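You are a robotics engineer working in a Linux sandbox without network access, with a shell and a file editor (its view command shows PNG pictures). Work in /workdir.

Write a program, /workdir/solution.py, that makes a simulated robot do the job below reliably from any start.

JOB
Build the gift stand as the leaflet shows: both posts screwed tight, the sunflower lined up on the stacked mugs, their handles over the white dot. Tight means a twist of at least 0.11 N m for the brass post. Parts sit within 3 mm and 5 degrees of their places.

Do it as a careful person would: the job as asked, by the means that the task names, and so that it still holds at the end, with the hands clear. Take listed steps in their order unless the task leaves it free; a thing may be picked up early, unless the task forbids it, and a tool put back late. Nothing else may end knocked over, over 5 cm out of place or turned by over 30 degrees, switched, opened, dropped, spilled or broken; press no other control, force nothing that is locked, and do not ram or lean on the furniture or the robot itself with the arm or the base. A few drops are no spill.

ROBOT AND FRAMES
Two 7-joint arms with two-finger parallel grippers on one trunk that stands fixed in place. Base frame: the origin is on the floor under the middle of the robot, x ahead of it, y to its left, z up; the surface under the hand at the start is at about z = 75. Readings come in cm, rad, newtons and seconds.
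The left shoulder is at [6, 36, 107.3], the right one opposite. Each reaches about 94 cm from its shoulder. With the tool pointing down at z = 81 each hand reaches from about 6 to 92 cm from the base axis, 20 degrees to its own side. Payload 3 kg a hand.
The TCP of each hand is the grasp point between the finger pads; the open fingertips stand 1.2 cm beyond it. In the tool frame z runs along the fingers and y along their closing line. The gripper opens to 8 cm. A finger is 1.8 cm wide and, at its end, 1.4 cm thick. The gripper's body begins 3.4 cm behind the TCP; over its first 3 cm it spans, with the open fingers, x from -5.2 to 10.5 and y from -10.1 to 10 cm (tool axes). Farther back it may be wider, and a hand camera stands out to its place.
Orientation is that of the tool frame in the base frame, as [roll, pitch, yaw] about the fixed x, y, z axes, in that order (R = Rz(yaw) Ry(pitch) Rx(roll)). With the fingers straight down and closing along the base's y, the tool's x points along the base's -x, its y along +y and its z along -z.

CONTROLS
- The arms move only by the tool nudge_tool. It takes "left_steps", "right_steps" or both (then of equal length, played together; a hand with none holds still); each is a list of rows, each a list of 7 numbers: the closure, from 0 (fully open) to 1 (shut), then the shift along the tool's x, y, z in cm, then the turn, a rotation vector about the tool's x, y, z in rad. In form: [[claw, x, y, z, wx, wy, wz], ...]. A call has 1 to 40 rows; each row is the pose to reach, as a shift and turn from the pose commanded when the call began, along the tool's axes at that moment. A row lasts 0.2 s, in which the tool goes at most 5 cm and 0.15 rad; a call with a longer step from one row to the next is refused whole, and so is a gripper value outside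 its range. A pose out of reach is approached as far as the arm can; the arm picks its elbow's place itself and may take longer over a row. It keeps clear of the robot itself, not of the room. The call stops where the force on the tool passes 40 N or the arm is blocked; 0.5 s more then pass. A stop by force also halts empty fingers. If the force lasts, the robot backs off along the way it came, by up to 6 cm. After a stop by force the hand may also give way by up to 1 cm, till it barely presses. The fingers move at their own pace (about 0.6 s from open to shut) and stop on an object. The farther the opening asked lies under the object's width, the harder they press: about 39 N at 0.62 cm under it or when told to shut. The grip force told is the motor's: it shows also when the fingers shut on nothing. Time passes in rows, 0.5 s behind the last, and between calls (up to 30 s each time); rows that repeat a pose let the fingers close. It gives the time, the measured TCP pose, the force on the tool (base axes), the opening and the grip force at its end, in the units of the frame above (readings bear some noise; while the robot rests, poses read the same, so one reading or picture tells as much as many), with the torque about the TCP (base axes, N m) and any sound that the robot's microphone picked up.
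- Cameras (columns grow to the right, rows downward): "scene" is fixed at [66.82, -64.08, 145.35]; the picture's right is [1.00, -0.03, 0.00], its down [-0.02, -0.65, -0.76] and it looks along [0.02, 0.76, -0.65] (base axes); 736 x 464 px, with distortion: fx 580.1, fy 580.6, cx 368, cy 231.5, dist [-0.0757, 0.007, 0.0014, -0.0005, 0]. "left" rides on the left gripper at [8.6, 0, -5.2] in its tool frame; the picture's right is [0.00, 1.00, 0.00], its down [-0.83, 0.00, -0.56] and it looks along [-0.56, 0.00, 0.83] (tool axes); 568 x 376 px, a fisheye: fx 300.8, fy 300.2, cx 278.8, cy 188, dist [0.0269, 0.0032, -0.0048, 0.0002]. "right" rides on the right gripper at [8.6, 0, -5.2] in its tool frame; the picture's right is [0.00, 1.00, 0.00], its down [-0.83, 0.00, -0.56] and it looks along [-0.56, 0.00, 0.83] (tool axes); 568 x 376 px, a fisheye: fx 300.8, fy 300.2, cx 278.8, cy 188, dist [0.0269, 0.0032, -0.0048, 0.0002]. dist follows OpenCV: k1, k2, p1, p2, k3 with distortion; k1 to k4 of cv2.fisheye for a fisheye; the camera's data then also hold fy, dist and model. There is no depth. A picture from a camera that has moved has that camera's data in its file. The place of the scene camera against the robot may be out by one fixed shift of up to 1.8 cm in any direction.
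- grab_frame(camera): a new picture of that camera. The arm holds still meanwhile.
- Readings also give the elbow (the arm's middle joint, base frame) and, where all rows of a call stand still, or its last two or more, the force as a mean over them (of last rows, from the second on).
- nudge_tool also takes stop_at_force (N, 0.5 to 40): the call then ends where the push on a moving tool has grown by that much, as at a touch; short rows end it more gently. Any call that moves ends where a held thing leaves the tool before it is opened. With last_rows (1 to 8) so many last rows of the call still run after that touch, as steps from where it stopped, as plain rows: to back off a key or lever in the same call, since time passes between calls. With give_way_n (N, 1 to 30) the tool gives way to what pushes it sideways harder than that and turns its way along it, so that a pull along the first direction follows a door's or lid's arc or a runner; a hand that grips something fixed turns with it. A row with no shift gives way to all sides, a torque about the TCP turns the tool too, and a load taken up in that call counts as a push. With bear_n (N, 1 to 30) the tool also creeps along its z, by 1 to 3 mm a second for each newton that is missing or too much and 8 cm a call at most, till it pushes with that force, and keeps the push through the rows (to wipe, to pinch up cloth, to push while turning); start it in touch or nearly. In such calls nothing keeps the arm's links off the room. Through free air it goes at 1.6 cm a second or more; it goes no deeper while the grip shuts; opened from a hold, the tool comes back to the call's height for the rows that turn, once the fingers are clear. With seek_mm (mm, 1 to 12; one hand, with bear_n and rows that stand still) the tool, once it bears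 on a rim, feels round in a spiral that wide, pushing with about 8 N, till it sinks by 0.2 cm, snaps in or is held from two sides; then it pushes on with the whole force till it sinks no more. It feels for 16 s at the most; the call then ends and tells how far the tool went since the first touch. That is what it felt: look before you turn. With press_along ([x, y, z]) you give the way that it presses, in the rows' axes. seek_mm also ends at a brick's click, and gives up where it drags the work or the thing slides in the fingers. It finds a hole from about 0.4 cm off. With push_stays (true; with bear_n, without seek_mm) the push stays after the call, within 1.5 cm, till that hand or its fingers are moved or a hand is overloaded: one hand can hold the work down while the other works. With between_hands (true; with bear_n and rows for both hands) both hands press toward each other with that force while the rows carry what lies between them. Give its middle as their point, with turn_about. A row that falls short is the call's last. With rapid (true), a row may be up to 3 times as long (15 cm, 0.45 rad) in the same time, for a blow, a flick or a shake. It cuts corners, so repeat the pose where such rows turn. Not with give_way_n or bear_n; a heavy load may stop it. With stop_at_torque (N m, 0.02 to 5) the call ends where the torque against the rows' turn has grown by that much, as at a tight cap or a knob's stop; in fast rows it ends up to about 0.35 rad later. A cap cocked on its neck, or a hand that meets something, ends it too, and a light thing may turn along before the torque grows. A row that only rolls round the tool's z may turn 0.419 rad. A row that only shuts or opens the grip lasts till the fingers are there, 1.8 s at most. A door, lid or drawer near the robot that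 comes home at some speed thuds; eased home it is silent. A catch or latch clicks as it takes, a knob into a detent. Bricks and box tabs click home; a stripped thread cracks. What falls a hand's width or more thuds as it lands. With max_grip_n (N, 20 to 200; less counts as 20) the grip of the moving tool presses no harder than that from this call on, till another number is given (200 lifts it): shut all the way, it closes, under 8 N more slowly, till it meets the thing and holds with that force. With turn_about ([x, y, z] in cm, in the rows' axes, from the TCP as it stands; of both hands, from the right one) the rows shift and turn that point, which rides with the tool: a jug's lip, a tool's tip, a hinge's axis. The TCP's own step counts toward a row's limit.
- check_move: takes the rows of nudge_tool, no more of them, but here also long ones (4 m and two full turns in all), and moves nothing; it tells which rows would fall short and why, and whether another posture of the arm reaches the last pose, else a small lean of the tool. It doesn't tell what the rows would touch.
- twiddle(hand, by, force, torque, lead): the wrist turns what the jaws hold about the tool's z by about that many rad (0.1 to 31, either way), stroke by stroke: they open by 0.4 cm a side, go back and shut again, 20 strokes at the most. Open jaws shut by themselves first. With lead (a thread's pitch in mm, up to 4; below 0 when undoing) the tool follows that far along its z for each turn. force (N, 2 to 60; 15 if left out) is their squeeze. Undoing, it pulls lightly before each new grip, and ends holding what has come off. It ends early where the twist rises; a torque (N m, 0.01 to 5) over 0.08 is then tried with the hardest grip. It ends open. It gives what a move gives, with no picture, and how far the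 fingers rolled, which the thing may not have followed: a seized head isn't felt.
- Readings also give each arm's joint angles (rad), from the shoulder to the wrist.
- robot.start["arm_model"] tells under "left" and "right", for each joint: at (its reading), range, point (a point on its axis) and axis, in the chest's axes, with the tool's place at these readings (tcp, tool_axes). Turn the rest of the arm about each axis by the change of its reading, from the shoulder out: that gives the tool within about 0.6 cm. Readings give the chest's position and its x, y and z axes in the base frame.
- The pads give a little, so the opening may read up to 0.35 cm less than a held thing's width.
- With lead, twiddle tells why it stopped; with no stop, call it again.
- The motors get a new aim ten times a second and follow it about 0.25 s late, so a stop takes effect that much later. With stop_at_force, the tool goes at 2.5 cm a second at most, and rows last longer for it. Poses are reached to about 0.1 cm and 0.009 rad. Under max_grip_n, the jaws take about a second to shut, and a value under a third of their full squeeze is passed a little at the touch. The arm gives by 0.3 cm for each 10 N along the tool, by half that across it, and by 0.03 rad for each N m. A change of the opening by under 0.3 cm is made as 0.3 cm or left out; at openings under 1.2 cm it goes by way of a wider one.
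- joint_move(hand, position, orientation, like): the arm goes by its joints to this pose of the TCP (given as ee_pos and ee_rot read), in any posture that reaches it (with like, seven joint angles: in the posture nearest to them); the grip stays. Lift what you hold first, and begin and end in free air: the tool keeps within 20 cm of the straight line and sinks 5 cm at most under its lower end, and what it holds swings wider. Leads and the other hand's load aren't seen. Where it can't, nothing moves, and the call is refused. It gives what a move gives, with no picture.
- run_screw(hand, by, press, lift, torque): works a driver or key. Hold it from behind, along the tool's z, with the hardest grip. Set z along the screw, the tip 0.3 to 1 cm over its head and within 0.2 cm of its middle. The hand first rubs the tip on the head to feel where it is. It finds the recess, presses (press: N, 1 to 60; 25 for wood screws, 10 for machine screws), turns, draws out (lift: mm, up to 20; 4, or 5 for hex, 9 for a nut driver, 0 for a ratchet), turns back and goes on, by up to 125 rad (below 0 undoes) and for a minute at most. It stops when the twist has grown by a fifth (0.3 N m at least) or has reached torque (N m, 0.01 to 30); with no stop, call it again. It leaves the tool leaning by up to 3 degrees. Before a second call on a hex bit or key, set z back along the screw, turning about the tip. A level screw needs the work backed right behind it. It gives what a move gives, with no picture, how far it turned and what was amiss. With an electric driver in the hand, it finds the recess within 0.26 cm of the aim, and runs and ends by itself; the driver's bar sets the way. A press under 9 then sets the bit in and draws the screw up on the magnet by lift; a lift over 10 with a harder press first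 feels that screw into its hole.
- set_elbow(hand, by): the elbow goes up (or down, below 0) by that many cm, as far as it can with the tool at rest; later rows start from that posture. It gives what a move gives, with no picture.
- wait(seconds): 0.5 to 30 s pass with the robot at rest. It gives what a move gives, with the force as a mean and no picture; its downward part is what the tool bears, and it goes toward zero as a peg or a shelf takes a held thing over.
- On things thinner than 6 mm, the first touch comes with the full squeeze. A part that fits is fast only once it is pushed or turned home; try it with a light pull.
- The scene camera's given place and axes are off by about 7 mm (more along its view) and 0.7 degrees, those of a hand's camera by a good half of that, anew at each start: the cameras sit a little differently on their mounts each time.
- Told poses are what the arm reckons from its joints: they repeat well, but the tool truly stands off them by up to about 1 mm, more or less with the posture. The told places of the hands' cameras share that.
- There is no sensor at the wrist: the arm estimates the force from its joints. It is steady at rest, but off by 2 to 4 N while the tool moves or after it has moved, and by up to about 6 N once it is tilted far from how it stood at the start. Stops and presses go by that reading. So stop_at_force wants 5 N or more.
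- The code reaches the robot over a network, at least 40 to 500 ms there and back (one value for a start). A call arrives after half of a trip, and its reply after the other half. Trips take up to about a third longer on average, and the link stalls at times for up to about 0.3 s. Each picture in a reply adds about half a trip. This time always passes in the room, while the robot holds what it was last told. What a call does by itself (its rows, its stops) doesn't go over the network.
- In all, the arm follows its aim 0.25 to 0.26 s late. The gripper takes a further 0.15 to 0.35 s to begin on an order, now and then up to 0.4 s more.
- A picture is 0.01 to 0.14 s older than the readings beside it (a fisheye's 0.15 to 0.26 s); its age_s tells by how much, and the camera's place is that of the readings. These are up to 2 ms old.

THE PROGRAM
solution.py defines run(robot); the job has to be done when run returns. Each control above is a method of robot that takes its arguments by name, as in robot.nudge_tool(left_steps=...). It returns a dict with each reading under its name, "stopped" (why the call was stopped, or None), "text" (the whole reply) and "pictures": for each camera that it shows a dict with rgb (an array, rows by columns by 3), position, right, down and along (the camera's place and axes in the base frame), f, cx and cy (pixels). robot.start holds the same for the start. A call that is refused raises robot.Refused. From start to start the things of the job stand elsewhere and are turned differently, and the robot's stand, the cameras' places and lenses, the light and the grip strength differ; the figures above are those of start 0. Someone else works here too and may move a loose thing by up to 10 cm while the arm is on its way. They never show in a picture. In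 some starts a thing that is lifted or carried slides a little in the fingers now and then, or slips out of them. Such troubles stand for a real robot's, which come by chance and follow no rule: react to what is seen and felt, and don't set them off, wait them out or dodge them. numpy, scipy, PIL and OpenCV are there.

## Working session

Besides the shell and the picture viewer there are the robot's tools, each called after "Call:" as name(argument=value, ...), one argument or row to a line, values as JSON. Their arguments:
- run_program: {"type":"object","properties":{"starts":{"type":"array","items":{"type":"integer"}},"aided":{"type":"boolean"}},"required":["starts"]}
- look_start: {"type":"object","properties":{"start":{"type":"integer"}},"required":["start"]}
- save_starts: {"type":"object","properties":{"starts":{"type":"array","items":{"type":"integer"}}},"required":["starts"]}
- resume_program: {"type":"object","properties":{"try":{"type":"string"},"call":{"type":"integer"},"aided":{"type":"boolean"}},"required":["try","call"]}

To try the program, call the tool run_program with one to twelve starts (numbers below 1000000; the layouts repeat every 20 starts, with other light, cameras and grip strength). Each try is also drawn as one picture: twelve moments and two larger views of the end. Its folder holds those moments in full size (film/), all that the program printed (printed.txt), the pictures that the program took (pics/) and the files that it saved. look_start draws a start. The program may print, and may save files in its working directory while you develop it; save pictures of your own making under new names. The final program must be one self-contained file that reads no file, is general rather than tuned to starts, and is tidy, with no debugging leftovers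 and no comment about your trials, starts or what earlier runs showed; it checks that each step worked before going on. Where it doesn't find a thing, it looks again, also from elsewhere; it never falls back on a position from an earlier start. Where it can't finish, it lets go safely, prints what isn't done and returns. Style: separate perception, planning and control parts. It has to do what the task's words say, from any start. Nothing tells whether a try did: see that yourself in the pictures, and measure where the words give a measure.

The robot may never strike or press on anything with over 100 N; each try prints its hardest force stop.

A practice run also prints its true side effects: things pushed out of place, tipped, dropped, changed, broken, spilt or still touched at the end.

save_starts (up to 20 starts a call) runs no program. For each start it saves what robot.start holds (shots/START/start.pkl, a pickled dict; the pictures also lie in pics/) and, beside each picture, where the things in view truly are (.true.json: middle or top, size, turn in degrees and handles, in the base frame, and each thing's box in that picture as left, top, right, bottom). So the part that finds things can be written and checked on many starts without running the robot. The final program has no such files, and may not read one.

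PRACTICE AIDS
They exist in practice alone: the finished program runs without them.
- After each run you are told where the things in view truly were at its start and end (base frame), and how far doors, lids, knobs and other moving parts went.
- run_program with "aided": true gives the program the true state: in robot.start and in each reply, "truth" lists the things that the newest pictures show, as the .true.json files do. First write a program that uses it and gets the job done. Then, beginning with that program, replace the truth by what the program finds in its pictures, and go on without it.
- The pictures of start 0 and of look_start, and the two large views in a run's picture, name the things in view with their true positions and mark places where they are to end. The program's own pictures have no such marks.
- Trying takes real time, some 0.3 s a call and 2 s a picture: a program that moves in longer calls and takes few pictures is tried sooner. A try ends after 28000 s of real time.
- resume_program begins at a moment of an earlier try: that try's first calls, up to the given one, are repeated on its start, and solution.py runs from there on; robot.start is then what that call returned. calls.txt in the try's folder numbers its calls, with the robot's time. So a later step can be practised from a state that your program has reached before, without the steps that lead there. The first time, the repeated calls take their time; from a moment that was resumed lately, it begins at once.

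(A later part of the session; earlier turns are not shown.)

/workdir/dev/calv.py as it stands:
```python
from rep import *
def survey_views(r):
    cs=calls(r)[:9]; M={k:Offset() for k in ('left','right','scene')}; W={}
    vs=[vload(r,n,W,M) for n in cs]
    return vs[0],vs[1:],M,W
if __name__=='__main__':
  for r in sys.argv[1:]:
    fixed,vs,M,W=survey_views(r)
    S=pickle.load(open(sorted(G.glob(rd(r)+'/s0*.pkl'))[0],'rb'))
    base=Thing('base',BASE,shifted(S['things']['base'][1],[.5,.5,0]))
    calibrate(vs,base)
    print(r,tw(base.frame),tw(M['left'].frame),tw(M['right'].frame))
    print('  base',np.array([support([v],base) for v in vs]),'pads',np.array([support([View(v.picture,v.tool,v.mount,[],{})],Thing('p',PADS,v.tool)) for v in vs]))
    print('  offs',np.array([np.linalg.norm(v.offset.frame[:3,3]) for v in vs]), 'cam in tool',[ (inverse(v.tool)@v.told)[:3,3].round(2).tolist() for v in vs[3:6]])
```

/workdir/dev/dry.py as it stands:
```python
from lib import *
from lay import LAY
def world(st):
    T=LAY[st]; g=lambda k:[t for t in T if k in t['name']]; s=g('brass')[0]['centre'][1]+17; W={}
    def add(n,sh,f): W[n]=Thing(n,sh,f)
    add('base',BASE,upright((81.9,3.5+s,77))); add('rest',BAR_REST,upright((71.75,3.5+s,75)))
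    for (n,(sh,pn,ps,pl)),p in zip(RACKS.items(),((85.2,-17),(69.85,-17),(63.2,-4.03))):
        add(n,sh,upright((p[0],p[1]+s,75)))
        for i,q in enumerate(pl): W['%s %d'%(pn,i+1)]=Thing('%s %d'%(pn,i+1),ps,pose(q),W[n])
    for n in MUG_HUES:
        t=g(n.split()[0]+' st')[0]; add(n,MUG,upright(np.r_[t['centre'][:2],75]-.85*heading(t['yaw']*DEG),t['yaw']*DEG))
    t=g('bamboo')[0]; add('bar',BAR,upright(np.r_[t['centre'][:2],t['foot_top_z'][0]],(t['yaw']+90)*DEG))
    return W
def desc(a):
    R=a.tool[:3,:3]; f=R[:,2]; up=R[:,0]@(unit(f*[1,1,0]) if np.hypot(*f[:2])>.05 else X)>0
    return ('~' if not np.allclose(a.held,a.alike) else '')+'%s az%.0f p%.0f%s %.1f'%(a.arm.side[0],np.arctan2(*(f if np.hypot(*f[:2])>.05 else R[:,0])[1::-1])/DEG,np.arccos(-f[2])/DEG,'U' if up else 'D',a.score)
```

```bash
cd /workdir && cat src/i_job.py; cat dev/hooks.py; cat dev/mk.py
```

```text
# ======================================================================================
# The job
# ======================================================================================

PLACE_SLACK, TURN_SLACK = 0.3, 3.5 * DEG
FAIR_SCORE, WORTHWHILE = 1.25, 0.3
PATIENCE = 8
DITHER = [(0, 0), (0, 0), (0, 1), (0, -1), (1, 0), (-1, 0), (1, 1), (-1, -1), (1, -1), (-1, 1), (0, 2), (0, -2)]


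class Job:
    """things is what is known to be on the table; placed gives the place of each part that is on the stand."""

    def __init__(self, robot):
        self.robot, self.mount = robot, Offset()
        self.hands = {arm: Hand(robot, arm) for arm in ARMS}
        self.things, self.placed, self.area = {}, {}, None
        self.tried, self.loose_post, self.last_loss = [], None, TABLE_GUESS

    @property
    def base(self):
        return self.things["base"]

    @property
    def table(self):
        """The table's height or, until that is known, a height that is well above the things on it."""
        return self.base.position[2] - BASE_HEIGHT if self.things else TABLE_GUESS[2] + 22

    def room(self, without=None, moved=(), more=()):
        """The room without one thing, with some parts as if they were moved, and with more things."""
        things = {**self.things, **{part.name: part for part in moved}}
        return Room(self.table, [*(things[name] for name in things if not without or name != without.name), *more])

    def partner(self, hand):
        return next(other for other in self.hands.values() if other is not hand)

    def go(self, hand, goal):
        hand.travel(goal, self.room(hand.load, more=self.partner(hand).parts()))

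    def park(self, hand):
        goal = parking(hand.arm, hand.aim)
        if gap(hand.aim, goal)[0] > 1:
            self.go(hand, goal)

    def lead(self, hand, goal):
        """Brings a hand to a pose, once the other one is out of its way."""
        self.park(self.partner(hand))
        self.go(hand, goal)

    # Looking

    def look(self, hand=None):
        """A view from a hand's camera, once the hand rests, or from the fixed camera."""
        if hand:
            hand.rest()
        camera = hand.arm.side if hand else "scene"
        picture = self.robot.grab_frame(camera=camera)["pictures"][camera]
        arms = [part for other in self.hands.values() for part in other.parts()]
        return View(picture, hand and hand.frame, (hand or self).mount, arms, self.things)

    def inspect(self, hands, carrier):
        """Views from some hands, None being the fixed camera; a carrier is refitted to them."""
        views = [self.look(hand) for hand in hands]
        if carrier and track_carrier(views, carrier) < 0.25:
            raise Mishap(f"the {carrier.name} does not show")
        return views

    def watch(self, hand, access):
        """Brings the other hand to where it sees a hand's load and its place from the side; gives it if it could."""
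        watcher, load = self.partner(hand), hand.load
        tool = access.frame @ inverse(load.local)
        room = self.room(more=[*hand.parts(), *hand.parts(tool), *hand.parts(shifted(tool, access.retreat))])
        blockers = [*hand.parts(), *(thing for thing in self.things.values() if thing is not load)]
        points = surface_of([load, load.at(access.frame)])[::5]
        for goal in itertools.islice(vantages(watcher.arm, room, blockers, points, tool[:3, 1]), 4):
            with contextlib.suppress(Mishap):
                self.go(watcher, goal)
                watcher.grip(FULL_OPENING)
                return watcher

    def survey(self):
        """Finds the base, looks over the table around it from both hands, and finds the kit in those views."""
        for hand in self.hands.values():
            self.park(hand)
        fixed = self.look()
        views = [fixed]
        for _ in range(3):
            base, views = find_base(views), []
            for hand in self.hands.values():
                for eye, *turn in SURVEYS[hand.arm.side]:
                    self.lead(hand, lookout(hand.arm, base.position + eye, *turn))
                    views.append(self.look(hand))
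            if calibrate(views, base):
                break
        else:
            raise Mishap("the base was not found")
        self.things["base"] = base
        find_kit(views, self.things)
        calibrate_fixed(fixed)
        self.area = self.room().area()

    def search(self, attempt):
        """Looks for missing parts from one lookout after another, and from other ones with each attempt."""
        centre = self.base.position + 4 * Z + 4 * heading(2.4 * attempt)
        lookouts = [(arm, lookout(arm, centre + eye, *turn)) for arm in ARMS for eye, *turn in SURVEYS[arm.side]]
        lookouts.sort(key=lambda entry: np.linalg.norm((entry[1] @ CAMERA)[:3, 3] - self.last_loss))
        views = []
        while missing := [name for name in PARTS if name not in self.things]:
            if not lookouts:
                raise Mishap(f"the {missing[0]} was not found")
            arm, tool = lookouts.pop(0)
            self.lead(self.hands[arm], tool)
            views = [self.look(self.hands[arm]), *views[:2]]
            find_kit([*views, self.look()], self.things)

    # Handling one part

    def locate(self, hand, part):
        """Refits a part that a hand is about to grasp; a post on its stud goes by the stand alone."""
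        views = self.inspect([hand], part.carrier)
        if part is not self.loose_post:
            if track_seated(views, part, part.frame) < 0.3 if part.carrier else track_resting(views, part) < 0.4:
                raise Mishap(f"the {part.name} is not where it was", lost=part)

    def approach(self, part, access):
        """Brings the open fingers around a part; gives the hand."""
        hand, planned = self.hands[access.arm], access.frame
        self.tried.append((access.arm, access.grasp))
        hand.grip(access.grasp.opening)
        self.lead(hand, shifted(access.tool, access.retreat))
        part.frame = planned
        self.locate(hand, part)
        distance, angle = gap(part.frame, planned)
        if distance > 1.0 or angle > 0.2:
            self.tried.clear()
            raise Mishap(f"the {part.name} lies otherwise than planned")
        access.site.part.frame = part.frame @ inverse(access.held)
        hand.slide(shifted(access.tool, access.retreat), 1.0)
        if not hand.slide(access.tool, force=8.0):
            hand.slide(shifted(access.tool, access.retreat))
            raise Mishap(f"the fingers met something on their way to the {part.name}")
        return hand

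    def replan(self, hand, access):
        """An access that suits the way in which the part really lies in the fingers."""
        held = replace(access.grasp, tool=inverse(hand.load.local))
        distance, angle = gap(held.tool, access.grasp.tool)
        if distance > 0.4 or angle > 0.06:
            access = access.site.access_as_held(hand.arm, held)
        if not access:
            raise Mishap(f"the {hand.load.name} has slid too far in the fingers")
        return access

    def insert(self, hand, access):
        """Lowers the held part into its seat, watched from two sides; gives the watcher and the access as used."""
        part, seat, hover, watcher = hand.load, access.site.seat, access.site.lift * Z, None

        def tool(shift):
            return shifted(access.frame, shift) @ inverse(part.local)

        def astray():
            distance, angle = gap(hand.aim, tool(hover))
            return distance > 0.7 or angle > 0.06

        for offset in DITHER:
            if astray():
                self.lead(hand, tool(hover))
                watcher = self.watch(hand, access)
            if track_held(self.inspect([hand, watcher], access.site.part.carrier), part) < 0.3:
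                raise Mishap(f"the {part.name} does not show in the fingers")
            access = self.replan(hand, access)
            if not astray():
                if hand.lower(tool([*np.multiply(offset, seat.play), 0]), seat):
                    return watcher, access
                hand.slide(tool(hover), 0.4, 2 * TOUCH_FORCE)
        raise Mishap(f"the {part.name} does not go into its seat")

    def put(self, hand, access):
        """Seats the held part, lets go of it, and looks whether it sits there."""
        part, site = hand.load, access.site
        watcher, access = self.insert(hand, access)
        hand.release(access.grasp.release, access.retreat)
        part.ride(site.part.carrier)
        views = self.inspect([hand, watcher], part.carrier)
        seated = part.at(shifted(site.part.frame @ access.alike, site.seat.rest * Z))
        if track_seated(views, part, seated.frame) < 0.35:
            raise Mishap(f"the {part.name} did not stay where it was put", lost=part)
        off = np.linalg.norm(part.centre - seated.centre) > PLACE_SLACK or gap(part.frame, seated.frame)[1] > TURN_SLACK
        part.frame = part.frame @ inverse(access.alike)
        if off and part.carrier:
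            raise Mishap(f"the {part.name} sits off its place")

    def put_back(self, hand, access):
        """Puts the held part where it was taken from or, failing that, sets it down there by feel."""
        part = hand.load
        try:
            track_held([self.look(hand), self.look()], part)
            self.put(hand, self.replan(hand, access))
        except Mishap:
            if not hand.load:
                raise
            self.lead(hand, shifted(access.tool, (access.site.lift + SLIDE_ROOM) * Z))
            hand.set_down(self.table)
            raise Mishap(f"the {part.name} had to be set down", lost=part) from None

    def carry(self, part, way):
        """Takes a part and puts it; if that fails with the part in the hand, puts it back."""
        hand, grasp = self.approach(part, way.pick), way.pick.grasp
        hand.grip(0.0)
        if abs(hand.width - grasp.width + 0.1) > 0.35:
            hand.release(grasp.opening, way.pick.retreat)
            raise Mishap(f"the fingers did not get hold of the {part.name}")
        hand.take(part, grasp)
        try:
            if not hand.slide(shifted(hand.aim, way.pick.site.lift * Z), force=15.0):
                raise Mishap(f"the {part.name} did not come free")
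            self.put(hand, way.put)
        except Mishap:
            if hand.load:
                self.put_back(hand, way.pick)
            raise
        self.tried.clear()

    def screw(self, post):
        """Runs a post down its thread, and strokes on until the fingers slip on it with more twist than is asked."""
        arc = stroke_of(Site(self.room(post), post, grasps=SCREW_GRASPS, doubted=self.tried, lift=0.1))
        if not arc:
            raise Mishap(f"no arm can turn the {post.name}")
        hand = self.approach(post, arc[0])
        path = [turned(hand.aim, -Z * STROKE_STEP * index, apply(post.frame, POST_HOLD))
                for index in range(2 * len(arc) - 1)]
        while len(path) > 5 and not hand.reaches(path):
            path = path[:-2]
        try:
            tight = hand.tighten(path, arc[0].grasp)
        finally:
            hand.release(arc[0].grasp.opening, min(arc, key=lambda way: gap(way.tool, hand.frame)[1]).retreat)
        if not tight:
            raise Mishap(f"the {post.name} did not get tight")
        post.local, self.loose_post = self.placed[post.name], None
        self.tried.clear()
        self.inspect([hand], self.base)

    def draw_out(self, bar):
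        """Drags a bar that no grasp gets at to where one does; tells whether there was a way to."""
        drag = drag_of(self.room(bar), bar, self.area)
        if drag:
            hand = self.hands[drag.arm]
            hand.grip(0.0)
            self.lead(hand, shifted(drag.tool, STAND_OFF * Z))
            hand.drag(drag)
            bar.frame = shifted(bar.frame, drag.shift)
            if track_resting([self.look(hand), self.look()], bar) < 0.4:
                raise Mishap("the bar did not follow the fingers", lost=bar)
        return drag is not None

    # The leaflet's steps

    def places(self, step):
        """A step's places that are still free, each as a part in it."""
        like, taken = self.things[step.names[0]], [self.placed[name] for name in step.names if name in self.placed]
        return [Thing(like.name, like.shape, place, self.things[step.carrier])
                for place in step.places if not any(place is other for other in taken)]

    def source(self, part, moved=()):
        return Site(self.room(part, moved), part, doubted=self.tried)

    def target(self, part, place, moved=()):
        return Site(self.room(part, moved), place, HANDLING[part.shape].seat, HANDLING[part.shape].leeway)

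    def moves(self, parts, places, moved=()):
        """For each of the places, the best move of each of some like parts to it."""
        sources = {part: self.source(part, moved) for part in parts}
        targets = [self.target(parts[0], place, moved) for place in places]
        return [[Move(part, source, target, next(transfers(source, target), None)) for part, source in sources.items()]
                for target in targets]

    def next_move(self, parts, places):
        """The best move to the hardest place or, of the last two, the first of the best pair of moves."""
        def pair_score(move):
            last = self.moves([part for part in parts if part is not move.part],
                              [place for place in places if place.local is not move.target.part.local],
                              [move.part.at(move.target.part.frame)])[0][0]
            return joint_score(move.score, last.score), move.score

        table = self.moves(parts, places)
        if len(parts) == 2:
            return max(itertools.chain(*table), key=lambda move: (move.way is not None, *pair_score(move)))
        return min((max(row, key=lambda move: move.score) for row in table), key=lambda move: move.score)

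    def stage(self, part, source, target, score):
        """Moves a part to a spot from where it goes to the target with a clearly better score, if there is one."""
        way = stopover(source, target, self.area)
        if way and way.score > score + WORTHWHILE:
            self.carry(part, way)
            return True

    def make_way(self, step):
        """Moves to a stopover each later part that would be hard to get at once a step's parts are on the stand."""
        coming = [self.things[name].at(place.frame) for name, place in zip(step.names, self.places(step))]
        for later in STEPS[STEPS.index(step) + 1:]:
            part = self.things[later.names[0]]
            if part.shape in (MUG, BAR) and (score := self.source(part, coming).best()) < FAIR_SCORE:
                if (source := self.source(part)).best() > score + WORTHWHILE:
                    self.stage(part, source, self.target(part, self.places(later)[0], coming), score)

    def advance(self, move):
        """Brings a part to its place or, where it is hard to get there, nearer to that."""
        part, place = move.part, move.target.part.local
        if move.score < FAIR_SCORE and part.shape in (MUG, BAR):
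            if self.stage(part, move.source, move.target, move.score):
                return
        if not move.way:
            if part.shape is BAR and self.draw_out(part):
                return
            raise Mishap(f"no grasp brings the {part.name} to its place")
        self.carry(part, move.way)
        self.placed[part.name] = place
        if part.shape is POST:
            self.loose_post, part.local = part, shifted(place, move.target.seat.rest * Z)

    def work_on(self, step):
        if self.loose_post:
            self.screw(self.loose_post)
            return
        parts = [self.things[name] for name in step.names if name not in self.placed]
        if len(parts) == len(step.names):
            self.make_way(step)
        self.advance(self.next_move(parts, self.places(step)))

    def undone(self):
        return [name for name in PARTS if name not in self.placed or self.things[name] is self.loose_post]

    def recover(self, mishap):
        if mishap.lost:
            self.tried.clear()
            self.last_loss = self.things.pop(mishap.lost.name).position
            hand = min(self.hands.values(), key=lambda hand: np.linalg.norm(hand.frame[:3, 3] - self.last_loss))
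            hand.slide(shifted(hand.aim, 6 * Z), force=10.0)

    def build(self):
        for step in STEPS:
            mishaps, rounds = 0, itertools.count()
            while set(step.names) & set(self.undone()):
                try:
                    self.search(mishaps)
                    self.work_on(step)
                except Mishap as mishap:
                    mishaps += 1
                    if mishaps > PATIENCE or any(hand.load for hand in self.hands.values()):
                        raise
                    self.recover(mishap)
                if next(rounds) > 3 * PATIENCE:
                    raise Mishap(f"the {step.names[0]} gets no nearer to its place")

    def finish(self):
        """Sets down what is still held, and takes the hands away."""
        for hand in self.hands.values():
            if hand.load:
                hand.set_down(self.table)
        for hand in self.hands.values():
            self.park(hand)


def run(robot):
    job = Job(robot)
    for stages in ((job.survey, job.build), (job.finish,)):
        try:
            for stage in stages:
                stage()
        except (Mishap, robot.Refused) as trouble:
            print(f"Stopped: {trouble}.")
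    print(f"Not done: {', '.join(job.undone())}." if job.undone() else "The gift stand is built.")


# ---- dev hooks
import pickle, time, base64, traceback, zlib
np.set_printoptions(precision=2, suppress=True, linewidth=200)
def tw(f): return np.r_[f[:3, 3], rotvec_of(f) / DEG].round(2)
SHAPES = {k: v for k, v in list(globals().items()) if isinstance(v, Shape)}
def sname(sh): return next((k for k, v in SHAPES.items() if v is sh), None) or [(s.low, s.high, s.round) for s in sh.solids]
def unname(n): return SHAPES[n] if isinstance(n, str) else Shape([Solid(*s) for s in n])
class Spy:
    def __init__(s, robot): s.robot, s.n, s.t, s.truth, s.log = robot, CALL0, 0, None, open('log.txt', 'w')
    def __getattr__(s, k):
        f = getattr(s.robot, k)
        if k in ('start', 'Refused'): return f
        def call(**kw):
            s.n += 1
            r = f(**kw); s.text = [l for l in r.get('text', '').split('\n') if not l.startswith(('left_', 'right_', 'chest', 'time')) or 'angles' in l]; s.t = r.get('time_s', s.t); s.truth = r.get('truth') or s.truth
            side = next((x for x in ('left', 'right') if x + '_steps' in kw), None)
            if k == 'check_move':
                if 'fall short' in r['text']: say('check:', r['text'][:300].replace('\n', ' '))
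            elif side:
                rows = kw[side + '_steps']
                say('   ', side[0], len(rows), 'c%.2f' % rows[-1][0], {a: b for a, b in kw.items() if 'steps' not in a} or '', r[side + '_ee_pos'], 'F', r[side + '_force'], 'T', r[side + '_wrist_torque'], 'w', r[side + '_grip_width'], (r['stopped'] or '').replace('the force on the tool changed by as much as was asked; the commanded pose now lies on the row\'s line, as far along as the tool got', 'force'), *[l for l in r['text'].split('\n') if 'sound' in l or 'hear' in l])
            return r
        return call
def say(*a):
    print('#%d %.0fs' % (SPY.n, SPY.t), *a, file=SPY.log, flush=True)
def state(job):
    return dict(things={n: (sname(t.shape), t.frame) for n, t in job.things.items()}, mount=job.mount.frame, riding={n: t.carrier.name for n, t in job.things.items() if isinstance(t.carrier, Thing)},
                rest={k: v for k, v in vars(job).items() if k not in ('robot', 'mount', 'hands', 'things', 'tried', 'loose_post')}, loose=job.loose_post and job.loose_post.name,
                hands={a.side: dict(mount=h.mount.frame, aim=h.aim, tool=h.frame, width=h.width, opening=h.opening, load=h.load and (h.load.name, h.load.local)) for a, h in job.hands.items()})
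def restore(job, S):
    job.things.update({n: Thing(n, unname(s), f) for n, (s, f) in S['things'].items()}); job.mount.frame = S['mount']; vars(job).update(S['rest'])
    for a, h in job.hands.items():
        d = S['hands'][a.side]; h.mount.frame, h.aim, h.opening = d['mount'], d['aim'], d['opening']
    for n, c in S['riding'].items(): job.things[n].ride(job.things[c])
    job.placed = {n: next(q for st in STEPS for q in st.places if np.allclose(p, q)) for n, p in job.placed.items()}; job.loose_post = job.things.get(S.get('loose'))
def truth_of(t):
    key = t.name.split()[0] + (' st' if 'mug' in t.name else '')
    c = [x for x in SPY.truth or [] if key.replace('bar', 'bamboo bar').replace('post', 'brass post') in x['name']]
    if not c: return ''
    x = min(c, key=lambda x: np.linalg.norm(np.array(x['centre']) - t.centre))
    return 'TRUE %s yaw %s tilt %s z %s' % (x['centre'], x['yaw'], x.get('tilt'), x.get('foot_top_z'))
def hook(owner, name, before=None, after=None):
    f = owner[name] if isinstance(owner, dict) else getattr(owner, name)
    def g(*a, **k):
        x = before(*a, **k) if before else None
        r = f(*a, **k)
        if after: after(r, x, *a, **k)
        return r
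    owner.__setitem__(name, g) if isinstance(owner, dict) else setattr(owner, name, g)
def desc(a):
    R = a.tool[:3, :3]; f = R[:, 2]; up = R[:, 0] @ (unit(f * [1, 1, 0]) if np.hypot(*f[:2]) > .05 else X) > 0
    return '%s az%.0f p%.0f%s w%.1f s%.1f' % (a.arm.side[0], np.arctan2(*(f if np.hypot(*f[:2]) > .05 else R[:, 0])[1::-1]) / DEG, np.arccos(min(1, -f[2])) / DEG, 'U' if up else 'D', a.grasp.width, a.score)
def save_view(v, _, job, hand=None):
    pickle.dump(dict(pic=v.picture, cam=hand.arm.side if hand else 'scene', state=state(job), truth=SPY.truth), open('v%04d.pkl' % SPY.n, 'wb'))
def checkpoint(job, step):
    pickle.dump(state(job), open('s%04d.pkl' % SPY.n, 'wb')); say('STEP', step.names[0], 'cpu %.0f' % time.process_time())
    if STOP_AT and STOP_AT in step.names[0]: raise SystemError('dev stop')
hook(Job, 'look', None, save_view)
hook(Job, 'work_on', checkpoint)
hook(Job, 'approach', lambda j, p, a: say('approach', p.name, desc(a)))
hook(Job, 'put', lambda j, h, a, *r: say('put', h.load.name, desc(a), tw(a.frame), 'w', h.width))
hook(Job, 'draw_out', lambda j, b: say('draw_out'))
hook(Hand, 'lower', None, lambda r, _, h, g, s: say('lower', r, 'dz %.2f' % (h.frame[2, 3] - g[2, 3]), 'F', h.force))
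hook(Job, 'watch', None, lambda r, _, j, h, a: say('watch', r and ((r.frame @ CAMERA)[:3, 3] - h.load.centre).round()))
hook(globals(), 'track_seated', None, lambda r, _, v, p, e: say('seated', p.name, '%.2f' % r, 'off', np.r_[p.centre - p.at(e).centre, tw(inverse(e) @ p.frame)[3:]].round(2), truth_of(p)))
hook(globals(), 'find_kit', lambda v, t: set(t), lambda r, had, v, t: had != {'base'} and say('found', [(n, tw(t[n].frame)) for n in t if n not in had]))
hook(globals(), 'track_resting', lambda v, p, *a: p.frame, lambda r, f, v, p, *a: say('resting', p.name, '%.2f' % r, tw(p.frame), 'moved', tw(inverse(f) @ p.frame), truth_of(p)))
hook(globals(), 'track_held', lambda v, p: p.frame, lambda r, f, v, p: say('held', p.name, '%.2f' % r, tw(p.frame), 'moved', tw(inverse(f) @ p.frame), truth_of(p)))
hook(globals(), 'track_carrier', lambda v, b: b.frame, lambda r, f, v, b: say('carrier', b.name, '%.2f' % r, tw(b.frame), 'moved', tw(inverse(f) @ b.frame)[[0, 1, 2, 5]], [x.offset.frame[:3, 3] for x in v[1:]], truth_of(b)))
hook(globals(), 'contest', lambda v, p, rs: [round(evidence(v, r)) for r in rs], lambda r, e, v, p, rs: say('contest', e))
hook(Hand, 'play', None, lambda r, _, h, p, *a, **k: r or h.stopped or say('SHORT', np.round(gap(p[-1], h.frame), 2), SPY.text))
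TW = []
hook(Hand, 'stroke', None, lambda r, _, h, *a: TW.append('%.1f,%.1f,%.2f' % tuple(r)))
hook(Hand, 'tighten', lambda *a: TW.clear(), lambda r, _, h, p, g: say('tighten', r, len(p), 'drift', (h.aim[:3, 3] - min(p, key=lambda t: gap(t, h.aim)[1])[:3, 3]), *TW))
hook(Mishap, '__init__', lambda e, m, **k: (say('MISHAP', m), print('#%d' % SPY.n, 'MISHAP', m)))
_survey, _run = Job.survey, run
def survey(job):
    if STATE: return restore(job, pickle.loads(zlib.decompress(base64.b64decode(STATE))))
    _survey(job)
    for n, t in job.things.items(): say(n, tw(t.frame))
    say('mounts', tw(job.mount.frame), *[tw(h.mount.frame) for h in job.hands.values()])
Job.survey = survey
def run(robot):
    global SPY
    SPY = Spy(robot)
    try: _run(SPY)
    except Exception as e: print(repr(e) if isinstance(e, (Mishap, SystemError)) else traceback.format_exc()[-700:])
    print('calls', SPY.n, 'time', SPY.t, 'cpu %.0f' % time.process_time())
# mk.py [final] | [stop=name] [from=run:call] [extra=file]
import sys,glob,zlib,base64
A=dict(a.split('=') for a in sys.argv[1:] if '=' in a)
s=''.join(open(f).read() for f in sorted(glob.glob('/workdir/src/*.py')))
if 'final' not in sys.argv:
    st,call='',0
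    if 'from' in A:
        r,call=A['from'].split(':'); call=int(call); st=base64.b64encode(zlib.compress(open(glob.glob('/workdir/runs/%s*'%r)[0]+'/s%04d.pkl'%call,'rb').read())).decode()
    s+='\nCALL0, STOP_AT, STATE = %d, %r, %r\n'%(call,A.get('stop'),st)+open('/workdir/dev/hooks.py').read()
    if 'extra' in A: s+=open(A['extra']).read()
compile(s,'solution.py','exec'); open('/workdir/solution.py','w').write(s)
```

```bash
cd /workdir && cat dev/surv.py dev/putv.py; sed -n 1,45p dev/evalp.py; ls runs; grep -n "left the tool" runs/*/log.txt | cut -c1-260
```

```text
# surv.py runs : redo the survey offline
from calv import *
from evalp import true,errs
import cProfile,pstats
for r in sys.argv[1:]:
    if r[0]=='-': continue
    pr=cProfile.Profile(); '-p' in sys.argv and pr.enable()
    t=time.time(); fixed,vs,M,W=survey_views(r); base=find_base([fixed]); t1=time.time()
    ok=calibrate(vs,base); W['base']=base; t2=time.time(); find_kit(vs,W)
    bad=[]
    for n in PARTS:
        if n in W and (x:=true(vs,W[n])):
            d,y,tl=errs(W[n],x)
            if np.abs(d).max()>.25 or abs(y)>2 or abs(tl)>2: bad.append('%s %s %.1f %.1f'%(n,d,y,tl))
    print(r,ok,'%.2f'%support(vs,base),len(W),'cpu %.0f'%(time.time()-t),[n for n in PARTS if n not in W],'min',sorted((round(float(support(vs,W[n])),2),n) for n in PARTS if n in W)[:1],bad,flush=True)
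    if '-p' in sys.argv: pr.disable(); pstats.Stats(pr).sort_stats('tottime').print_stats(8)
# putv.py run call [call...] : draw the views of a look (at or before each call) with the things as they were then thought to be
from rep import *
def pair(r,n):
    """the views of the inspection that ends at call n"""
    cs=calls(r); i=cs.index(min(cs,key=lambda c:abs(c-n))); ns=cs[i-1:i+1] if cs[i]-cs[i-1]<=2 else [cs[i]]
    v=vload(r,ns[0]); W=v.things; vs=[v]+[vload(r,k,W) for k in ns[1:]]
    R=v.S['riding']
    for k in R: W[k].ride(W[R[k] if isinstance(R,dict) else 'base'])
    ld=v.S['hands'][v.cam]['load'] if v.cam!='scene' else None
    return vs,W,(W[ld[0]] if ld else None)
if __name__=='__main__':
  ims=[]
  for a in sys.argv[2:]:
    r,a=a.split(':') if ':' in a else (sys.argv[1],a)
    vs,W,p=pair(r,int(a)); B=W['base']; track_carrier(vs,B)
    if p: track_held(vs,p)
    for v in vs: ims.append(overlay(v,[t for t in W.values() if t is p or B in t.bearers()],crop='all' if v.cam=='scene' else False,size=(568,376)))
  sheet(ims,4 if len(ims)>6 else 2 if len(ims)<5 else 3)
# evalp.py kind [part] [runs] : redo tracking steps offline and compare with the truth
from putv import *
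import re
def events(r):
    for l in open(rd(r)+'/log.txt'):
        m=re.match(r'#(\d+) \d+s (resting|held|released) (\w+(?: mug| \d)?) ',l)
        if m: yield int(m[1]),m[2],m[3]
def case(r,n,kind,name):
    cs=calls(r); n0=n-1 if n-1 in cs else n
    vs,W,_=pair(r,n0); vs=vs if n0<n else vs[:1]
    p=W[name]; B=W['base']
    if kind=='held':
        class H: frame=vs[0].tool
        p.ride(H)
    on=np.all(np.abs(apply(inverse(B.frame),p.centre)[:2])<(6.5,13.5))
    if on and kind!='resting': track_stand(vs,B)
    return vs,W,p,on
def true(vs,p):
    key=p.name.split()[0]+(' st' if 'mug' in p.name else ''); key=key.replace('bar','bamboo bar').replace('post','brass post')
    c=[x for v in vs for x in v.truth or [] if key in x['name']]
    return c and min(c,key=lambda x:np.linalg.norm(np.array(x['centre'])-p.centre))
def errs(p,x):
    d=p.centre-np.array(x['centre']); yaw=yaw_of(p.frame)/DEG; tilt=tilt_of(p.frame)/DEG
    if p.shape is MUG: return d,wrap(yaw-x['yaw'],360),tilt-x['tilt']
    if p.shape is COASTER:
        zs=apply(p.frame,p.shape.corners)[:,2]
        return d,(np.ptp(zs)-np.ptp(x['foot_top_z']))/7/DEG,abs(np.arcsin(p.frame[2,1]))/DEG-abs(x['tilt']-90)
    return d,0 if p.shape is POST else wrap(yaw-x['yaw']-90,180),tilt-x['tilt']
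def expected(W,p,on):
    B=W['base']
    if on:
        pl=min((B.frame@q for ns,qs in STEPS if p.name in ns for q in qs),key=lambda f:gap(f,p.frame)[0])
        yaw=yaw_of(pl) if p.shape not in (POST,BAR) else yaw_of(p.frame) if p.shape is POST else yaw_of(pl)+np.pi*round(wrap(yaw_of(p.frame)-yaw_of(pl))/np.pi)
        return upright(pl[:3,3]+HANDLING[p.shape].seat.rest*Z,yaw)
    return upright(p.position,yaw_of(p.frame))
RUNS=[os.path.basename(d) for d in sorted(G.glob('/workdir/runs/0*')) if os.path.basename(d)>='026' and os.path.exists(d+'/log.txt')]
def cases(kind,part='',runs=None):
    for r in runs or RUNS:
        for n,k,name in events(r):
            if k==kind and part in name and not (r=='026_start0' or r=='026_start1' and n>52):
                c=case(r,n,k,name); x=true(c[0],c[2])
                if x and np.linalg.norm(np.array(x['centre'])-c[2].centre)<2.5: yield ('%s:%d %s'%(r.replace('_start','_'),n,name),x,*c)
if __name__=='__main__':
    kind=sys.argv[1]; E={}
    for tag,x,vs,W,p,on in cases(kind,sys.argv[2] if len(sys.argv)>2 else '',sys.argv[3:]):
002_start1
003_start0
004_start0
005_start7
006_start0
007_start0
007_start1
007_start2
007_start3
008_start0
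009_start0
010_start0
011_start0
012_start0
012_start1
012_start10
012_start15
012_start16
012_start3
012_start7
012_start8
013_start0
014_start1
014_start10
014_start15
014_start16
014_start19
014_start7
015_start0
016_start0
017_start0
018_start0
019_start0
020_start0
020_start2
021_start0
021_start2
022_start0
022_start2
023_start0
024_start2
025_start15
026_start0
026_start1
026_start10
026_start2
026_start4
026_start7
027_start0
027_start1
027_start10
027_start2
027_start5
027_start7
028_start27
028_start35
runs/026_start0/log.txt:98:#108 337s     l 28 c1.00  [86.46, 8.86, 96.0] F [-1.0, 2.7, 1.0] T [0.07, -0.02, 0.13] w 0.0 stopped in row 27 (left hand): the held thing left the tool; the commanded pose is now the measured one
runs/026_start0/log.txt:142:#152 495s     l 12 c1.00  [89.4, 7.68, 96.07] F [-1.0, 0.7, 1.8] T [0.33, 0.1, 0.16] w 0.0 stopped in row 12 (left hand): the held thing left the tool; the commanded pose is now the measured one
runs/026_start1/log.txt:45:#52 113s     l 16 c1.00  [84.98, 10.77, 101.72] F [-2.2, 0.3, 1.6] T [0.05, -0.05, -0.36] w 0.0 stopped in row 12 (left hand): the held thing left the tool; the commanded pose is now the measured one
runs/027_start5/log.txt:466:#586 1272s     r 10 c0.89 {'stop_at_force': 10.0} [83.25, -7.15, 103.36] F [1.2, -0.1, 1.0] T [0.07, 0.21, 0.04] w 0.88 stopped in row 10 (right hand): the held thing left the tool; the commanded pose is now the measured one
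runs/028_start27/log.txt:525:#639 1411s     l 10 c1.00 {'stop_at_force': 15.0} [80.58, 22.48, 84.72] F [-0.2, 0.6, -0.6] T [-0.15, -0.14, -0.16] w 5.86 stopped in row 7 (left hand): the held thing left the tool; the commanded pose is now the measured one
runs/028_start35/log.txt:46:#50 124s     r 15 c1.00 {'stop_at_force': 15.0} [81.68, -17.17, 97.92] F [-0.2, 0.1, -0.7] T [0.11, -0.13, -0.09] w 0.0 stopped in row 9 (right hand): the held thing left the tool; the commanded pose is now the measured one
runs/028_start35/log.txt:701:#855 2047s     r 10 c1.00 {'stop_at_force': 15.0} [63.13, -2.39, 85.55] F [-2.3, -0.6, -0.2] T [0.14, -0.22, -0.19] w 5.95 stopped in row 10 (right hand): the held thing left the tool; the commanded pose is now the measured one
```

```bash
cd /workdir && cat dev/fake.py dev/lib.py dev/ed.py dev/lg.sh; cat py
```

```text
# fake.py layouts... : job logic + planning against an ideal robot
from dry import *
import types
G=globals(); import lib
class Fake:
    class Refused(Exception): pass
    def __init__(s):
        s.p={a.side:parking(a,pose((50,30*a.sign,108),rot(Z*0)@TOOL_DOWN)) for a in ARMS}; s.w={'left':8.,'right':8.}; s.t=0; s.start=s.reply(); s.low=9
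    def reply(s):
        r={'stopped':None,'text':''}
        for k,p in s.p.items(): r.update({k+'_ee_pos':p[:3,3],k+'_ee_rot':Rotation.from_matrix(p[:3,:3]).as_euler('xyz'),k+'_force':[0,0,0],k+'_wrist_torque':[0,0,.3*(s.w[k]<2.5)],k+'_grip_width':s.w[k]})
        return r
    def nudge_tool(s,**kw):
        k='left' if 'left_steps' in kw else 'right'; rows=np.array(kw[k+'_steps']); assert len(rows)<=40
        d=np.diff(np.vstack([np.zeros(7),rows]),axis=0); assert np.linalg.norm(d[:,1:4],axis=1).max()<=5 and np.linalg.norm(d[:,4:],axis=1).max()<=.15,(np.linalg.norm(d[:,4:],axis=1).max())
        s.p[k]=s.p[k]@pose(rows[-1,1:4],rot(rows[-1,4:])); s.t+=.2*len(rows)+1
        s.w[k]=8*(1-rows[-1,0]) if rows[-1,0]<1 else (s.job.tried[-1][1].width-.1 if s.job.tried else 0)
        return s.reply()
    def wait(s,seconds): s.t+=seconds+.4; return s.reply()
    def check_move(s,**kw): s.t+=.4; return s.reply()
def trial(st,W=None):
    R=Fake(); job=R.job=Job(R); job.things.update(W or world(st)); out=[]; t0=time.time()
    job.things['leaflet']=Thing('leaflet',LEAFLET,pose((99,job.base.position[1],75),rot(Y*LEAFLET_LEAN)))
    job.area=job.room().area(); job.look=lambda hand=None: hand and hand.rest()
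    def rel(v,p,e): p.frame=e; return 1
    lib.track_carrier=lib.track_resting=lib.track_held=lambda *a:1; lib.track_seated=rel
    carry,screw,draw=job.carry,job.screw,job.draw_out
    def c(p,w):
        seat=w.put.site.seat
        if seat is TABLE_SEAT or w.score<1.6 or '-v' in sys.argv: out.append('%s%s[%s > %s]'%(p.name,' STAGE@%s'%tw(w.put.frame)[[0,1,5]].round() if seat is TABLE_SEAT else '',desc(w.pick),desc(w.put)))
        carry(p,w)
    def d(b):
        p=b.position.copy(); r=draw(b); out.append('DRAG %s %s'%(r,(b.position-p).round(1))); return r
    job.carry,job.draw_out=c,d; watch=job.watch
    def wa(h,a):
        r=watch(h,a)
        if not r or '-v' in sys.argv: out.append('W(%s)'%(r and ((r.frame@CAMERA)[:3,3]-h.load.centre).round() if r else h.load.name))
        return r
    job.watch=wa
    job.recover=lambda m: out.append('MISHAP '+str(m))
    try: job.build(); job.finish()
    except Mishap as m: out.append('FAIL '+str(m))
    print(st,'cpu',round(time.time()-t0),'sim',round(R.t),'; '.join(out).replace(' mug',''),flush=True)
if __name__=='__main__':
    for st in sys.argv[1:]:
        if st[0]!='-': trial(int(st))
import glob as _g, pickle, sys, time
for _f in sorted(_g.glob('/workdir/src/*.py')): exec(compile(open(_f).read(), _f, 'exec'))
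np.set_printoptions(precision=2, suppress=True, linewidth=180)
def load(run, n): return pickle.load(open(_g.glob('/workdir/runs/%s*' % run)[0] + f'/{n}.pkl', 'rb'))
def bgr(im, g=0.75): return (255 * np.clip(im[:, :, ::-1], 0, 1) ** g).astype(np.uint8).copy()
def overlay(view, things, sc=3, crop=True, pad=15, size=None):
    trs = [trace(view, t) for t in things]
    px = np.concatenate([t.pixels for t in trs] + [view.project(t.surface()) for t in things if crop == 'all'])
    h, w = view.image.shape[:2]; x0, y0, x1, y1 = 0, 0, w, h
    if crop and len(px):
        x0, y0 = np.clip(px.min(0) - pad, 0, [w - 2, h - 2]).astype(int); x1, y1 = np.clip(px.max(0) + pad, [x0 + 1, y0 + 1], [w, h]).astype(int)
    if size: sc = min(size[0] / (x1 - x0), size[1] / (y1 - y0))
    im = cv2.resize(bgr(view.image[y0:y1, x0:x1]), None, fx=sc, fy=sc, interpolation=cv2.INTER_CUBIC)
    for t in trs:
        if not len(t.points): continue
        m, c = nearest_edges(view, t, 2)
        for p, mi, ci in zip(t.pixels, m, c):
            q = ((p - [x0, y0] + 0.5) * sc - 0.5)
            cv2.circle(im, tuple((q * 16).astype(int).tolist()), 18, (0, 255, 0) if ci > 0.3 and abs(mi) < 0.9 else (0, 0, 255), -1, cv2.LINE_AA, 4)
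    if size: im = np.pad(im, ((0, max(0, size[1] - im.shape[0])), (0, max(0, size[0] - im.shape[1])), (0, 0)))[:size[1], :size[0]]
    return im
def grid(view, o, a, b, ar, br, s=50, g=0.75, step=1):
    o, a, b = map(lambda x: np.array(x, float), (o, a, b))
    P = o + (ar[0] + np.arange(int((ar[1] - ar[0]) * s)) / s)[None, :, None] * a + (br[1] - np.arange(int((br[1] - br[0]) * s)) / s)[:, None, None] * b
    im = bgr(cv2.remap(view.image, view.project(P).astype(np.float32), None, cv2.INTER_CUBIC), g)
    for u in range(int(np.ceil(ar[0])), int(ar[1]) + 1, step):
        x = int(round((u - ar[0]) * s)); cv2.putText(im, str(u), (x + 2, 12), 0, 0.4, (0, 255, 255), 1)
        for v in range(int(np.ceil(br[0])), int(br[1]) + 1, step): cv2.drawMarker(im, (x, int(round((br[1] - v) * s))), (0, 0, 255), 0, 5, 1)
    for v in range(int(np.ceil(br[0])), int(br[1]) + 1, step): cv2.putText(im, str(v), (2, int((br[1] - v) * s) - 2), 0, 0.4, (0, 255, 255), 1)
    return im
def hst(ims):
    h = max(i.shape[0] for i in ims); return np.hstack([np.pad(i, ((0, h - i.shape[0]), (0, 4), (0, 0))) for i in ims])
def vst(ims):
    w = max(i.shape[1] for i in ims); return np.vstack([np.pad(i, ((0, 4), (0, w - i.shape[1]), (0, 0))) for i in ims])
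def sheet(ims, cols, name='a'): cv2.imwrite(f'/workdir/v/{name}.png', vst([hst(ims[i:i + cols]) for i in range(0, len(ims), cols)]))
def tw(f): return np.r_[f[:3, 3], rotvec_of(f) / DEG]
def sub(f,a,b):
    f='/workdir/src/'+f.replace('.py','')+'.py' if '/' not in f else f
    s=open(f).read(); assert s.count(a)==1,(f,a[:60],s.count(a)); open(f,'w').write(s.replace(a,b))
def span(f,a,z,b):
    """replace from the start of a up to (not including) z; z=None: to the end"""
    f='/workdir/src/'+f.replace('.py','')+'.py' if '/' not in f else f
    s=open(f).read(); assert s.count(a)==1,(f,a[:60],s.count(a)); i=s.index(a); j=len(s) if z is None else s.index(z,i+1)
    open(f,'w').write(s[:i]+b+s[j:])
#!/bin/bash
# lg.sh run : log without plain moves
cat /workdir/runs/$1*/log.txt | grep -v 's     [lr] ' | cut -c1-${2:-210}
#!/bin/bash
cd /workdir; PYTHONPATH=$PYTHONPATH:/workdir/dev:/workdir OMP_NUM_THREADS=1 OPENBLAS_NUM_THREADS=1 exec python3 "$@"
```

```bash
cd /workdir && cat dev/rep.py dev/calv.py | head -60; grep -h "seated coaster\|put coaster\|lower\|approach coaster" runs/028_start27/log.txt runs/028_start35/log.txt | grep -A2 "put coaster" | cut -c1-220 | head -70
```

```text
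from lib import *
import glob as G,os
SHAPES={k:v for k,v in list(globals().items()) if isinstance(v,Shape)}
def unname(n): return SHAPES[n] if isinstance(n,str) else Shape([Solid(*s) for s in n])
def rd(r): return sorted(G.glob('/workdir/runs/%s*'%r))[0] if not os.path.isdir('/workdir/runs/'+r) else '/workdir/runs/'+r
def calls(r): return [int(os.path.basename(f)[1:5]) for f in sorted(G.glob(rd(r)+'/v*.pkl'))]
def vload(r,n,W=None,M=None):
    d=pickle.load(open(rd(r)+'/v%04d.pkl'%n,'rb')); S=d['state']
    if W is None: W={k:Thing(k,unname(s),f) for k,(s,f) in S['things'].items()}
    if os.path.exists(rd(r)+'/mount.pkl'): S['mount']=pickle.load(open(rd(r)+'/mount.pkl','rb'))
    arms=[p for a in ARMS for p in a.parts(S['hands'][a.side]['tool'],S['hands'][a.side]['width'])]
    m=M[d['cam']] if M else Offset(S['mount'] if d['cam']=='scene' else S['hands'][d['cam']]['mount'])
    v=View(d['pic'],None if d['cam']=='scene' else S['hands'][d['cam']]['tool'],m,arms,W); v.cam=d['cam']; v.S=S; v.truth=d['truth']
    return v
def resid(pairs,key=lambda r:(round(float(r['radius']),2),round(float(r['centre'][2])//1.0),r['face'].any()),reach=3):
    D={}
    for v,t in pairs:
        tr=trace(v,t)
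        if not len(tr.points): continue
        m,c=nearest_edges(v,tr,reach); sc=np.linalg.norm(tr.points-v.eye,axis=1)/v.lens[1]
        for i,mi,ci,s in zip(tr.rows,m,c,sc): D.setdefault(key(t.shape.outline[i]),[]).append((mi*s,ci,mi))
    for k in sorted(D):
        a=np.array(D[k]); g=a[a[:,1]>.3]
        print(k,len(a),'found %.2f'%(len(g)/len(a)),'med %.3f cm %.2f px'%(np.median(g[:,0]),np.median(g[:,2])) if len(g) else '',end=' | ')
    print()
from rep import *
def survey_views(r):
    cs=calls(r)[:9]; M={k:Offset() for k in ('left','right','scene')}; W={}
    vs=[vload(r,n,W,M) for n in cs]
    return vs[0],vs[1:],M,W
if __name__=='__main__':
  for r in sys.argv[1:]:
    fixed,vs,M,W=survey_views(r)
    S=pickle.load(open(sorted(G.glob(rd(r)+'/s0*.pkl'))[0],'rb'))
    base=Thing('base',BASE,shifted(S['things']['base'][1],[.5,.5,0]))
    calibrate(vs,base)
    print(r,tw(base.frame),tw(M['left'].frame),tw(M['right'].frame))
    print('  base',np.array([support([v],base) for v in vs]),'pads',np.array([support([View(v.picture,v.tool,v.mount,[],{})],Thing('p',PADS,v.tool)) for v in vs]))
    print('  offs',np.array([np.linalg.norm(v.offset.frame[:3,3]) for v in vs]), 'cam in tool',[ (inverse(v.tool)@v.told)[:3,3].round(2).tolist() for v in vs[3:6]])
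#520 1169s put coaster 3 r az90 p30D w7.0 s1.5 [80.56  3.04 75.71  0.    0.   -0.03] w 6.97
#531 1192s lower True dz 0.11 F [-0.1, -0.7, -0.3]
#537 1199s seated coaster 3 0.72 off [-0.02 -0.03  0.08 -0.21  0.17  0.61] TRUE [80.5, 3.0, 79.3] yaw 90.0 tilt 90 z [75.8, 82.8]
--
#548 1224s put coaster 4 r az-0 p35U w0.5 s1.5 [80.56  6.12 75.7   0.    0.   -0.23] w 0.46
#568 1259s lower True dz 0.07 F [1.1, 0.3, 2.0]
#574 1266s seated coaster 4 0.68 off [ 0.01 -0.04  0.06  0.79 -0.04 -0.12] TRUE [80.5, 6.0, 79.3] yaw 90.0 tilt 91 z [75.8, 82.8]
--
#584 1291s put coaster 1 l az-90 p10D w7.0 s2.5 [80.48 24.25 75.65  0.    0.   -0.11] w 6.97
#595 1317s lower True dz 0.06 F [0.3, -0.2, -0.3]
#601 1325s seated coaster 1 0.78 off [ 0.01 -0.06  0.05 -0.14  0.07 -0.1 ] TRUE [80.6, 24.2, 79.3] yaw 90.0 tilt 90 z [75.8, 82.8]
--
#612 1350s put coaster 2 l az-90 p20D w7.0 s2.4 [80.54 21.1  75.69  0.    0.   -0.26] w 6.97
#622 1376s lower True dz 0.09 F [-0.1, -0.5, 0.3]
#628 1383s seated coaster 2 0.66 off [ 0.04  0.35  0.04 -6.52  0.12 -0.17] TRUE [80.6, 21.5, 79.3] yaw -90.0 tilt 83 z [75.8, 82.8]
--
#447 1119s put coaster 1 l az-0 p45U w0.5 s2.0 [80.49 -4.12 75.74  0.    0.   -0.16] w 0.42
#457 1143s lower True dz 0.06 F [-2.3, -2.6, 1.5]
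#463 1151s seated coaster 1 0.57 off [-0.02 -0.06  0.01  0.25  0.69  6.85] TRUE [80.5, -4.3, 79.3] yaw 90.0 tilt 93 z [75.8, 82.8]
--
#591 1395s put coaster 4 l az-0 p55U w0.5 s2.0 [80.5  -4.13 75.75  0.    0.   -0.08] w 0.42
#602 1436s lower False dz 1.57 F [0.2, -1.1, 9.8]
#608 1448s lower False dz 1.62 F [-2.2, 1.6, 0.8]
--
#681 1675s put coaster 4 l az0 p55U w0.5 s1.9 [63.19  0.96 75.28 -0.09  0.12  0.07] w 0.42
#703 1721s lower False dz 1.19 F [-1.6, -1.4, 2.3]
#710 1736s lower True dz 0.04 F [-1.3, -1.8, 0.3]
--
#727 1776s put coaster 4 l az-0 p55U w0.5 s2.2 [80.49 -4.11 75.72  0.    0.   -0.13] w 0.42
#738 1795s put coaster 4 l az0 p70U w0.5 s2.3 [63.14  0.91 75.3  -1.06 -5.96  0.88] w 0.42
#750 1825s lower False dz 0.38 F [-0.3, -1.2, 0.9]
#757 1840s lower False dz 0.36 F [-1.4, -1.5, 1.0]
--
#875 2100s put coaster 3 r az90 p30D w7.0 s2.3 [80.5  -4.16 75.73  0.    0.   -0.2 ] w 6.93
#886 2123s lower False dz 1.70 F [-0.6, -2.5, 3.0]
#893 2137s lower False dz 1.73 F [-1.4, -1.6, 1.4]
--
#961 2277s put coaster 3 r az85 p27D w7.0 s2.2 [63.15 -2.29 75.4  -7.97 -0.67 -1.24] w 6.93
#973 2307s lower False dz 1.32 F [-1.7, -0.4, 1.9]
#980 2323s lower False dz 1.35 F [-1.4, -1.3, 3.6]
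```

```bash
cd /workdir && time ./py dev/surv.py 028_start27 -p 2>&1 | cut -c1-160 | tail -20
```

```text
028_start27 True 1.00 21 cpu 122 [] min [(0.59, 'coaster 2')] []
         25384734 function calls (25316874 primitive calls) in 123.479 seconds

   Ordered by: internal time
   List reduced from 383 to 8 due to restriction <8>

   ncalls  tottime  percall  cumtime  percall filename:lineno(function)
      712   46.359    0.065   77.461    0.109 /workdir/src/d_vision.py:223(agreement)
    48369   18.568    0.000   18.568    0.000 {remap}
  1221873    9.130    0.000    9.130    0.000 {method 'reduce' of 'numpy.ufunc' objects}
   134647    4.545    0.000   12.189    0.000 /workdir/src/b_shapes.py:32(hides)
   350980    3.618    0.000    3.768    0.000 /workdir/src/a_geometry.py:60(apply)
   134647    2.781    0.000    2.781    0.000 {method 'sort' of 'numpy.ndarray' objects}


real	2m4.427s
user	2m4.861s
sys	0m2.928s
```

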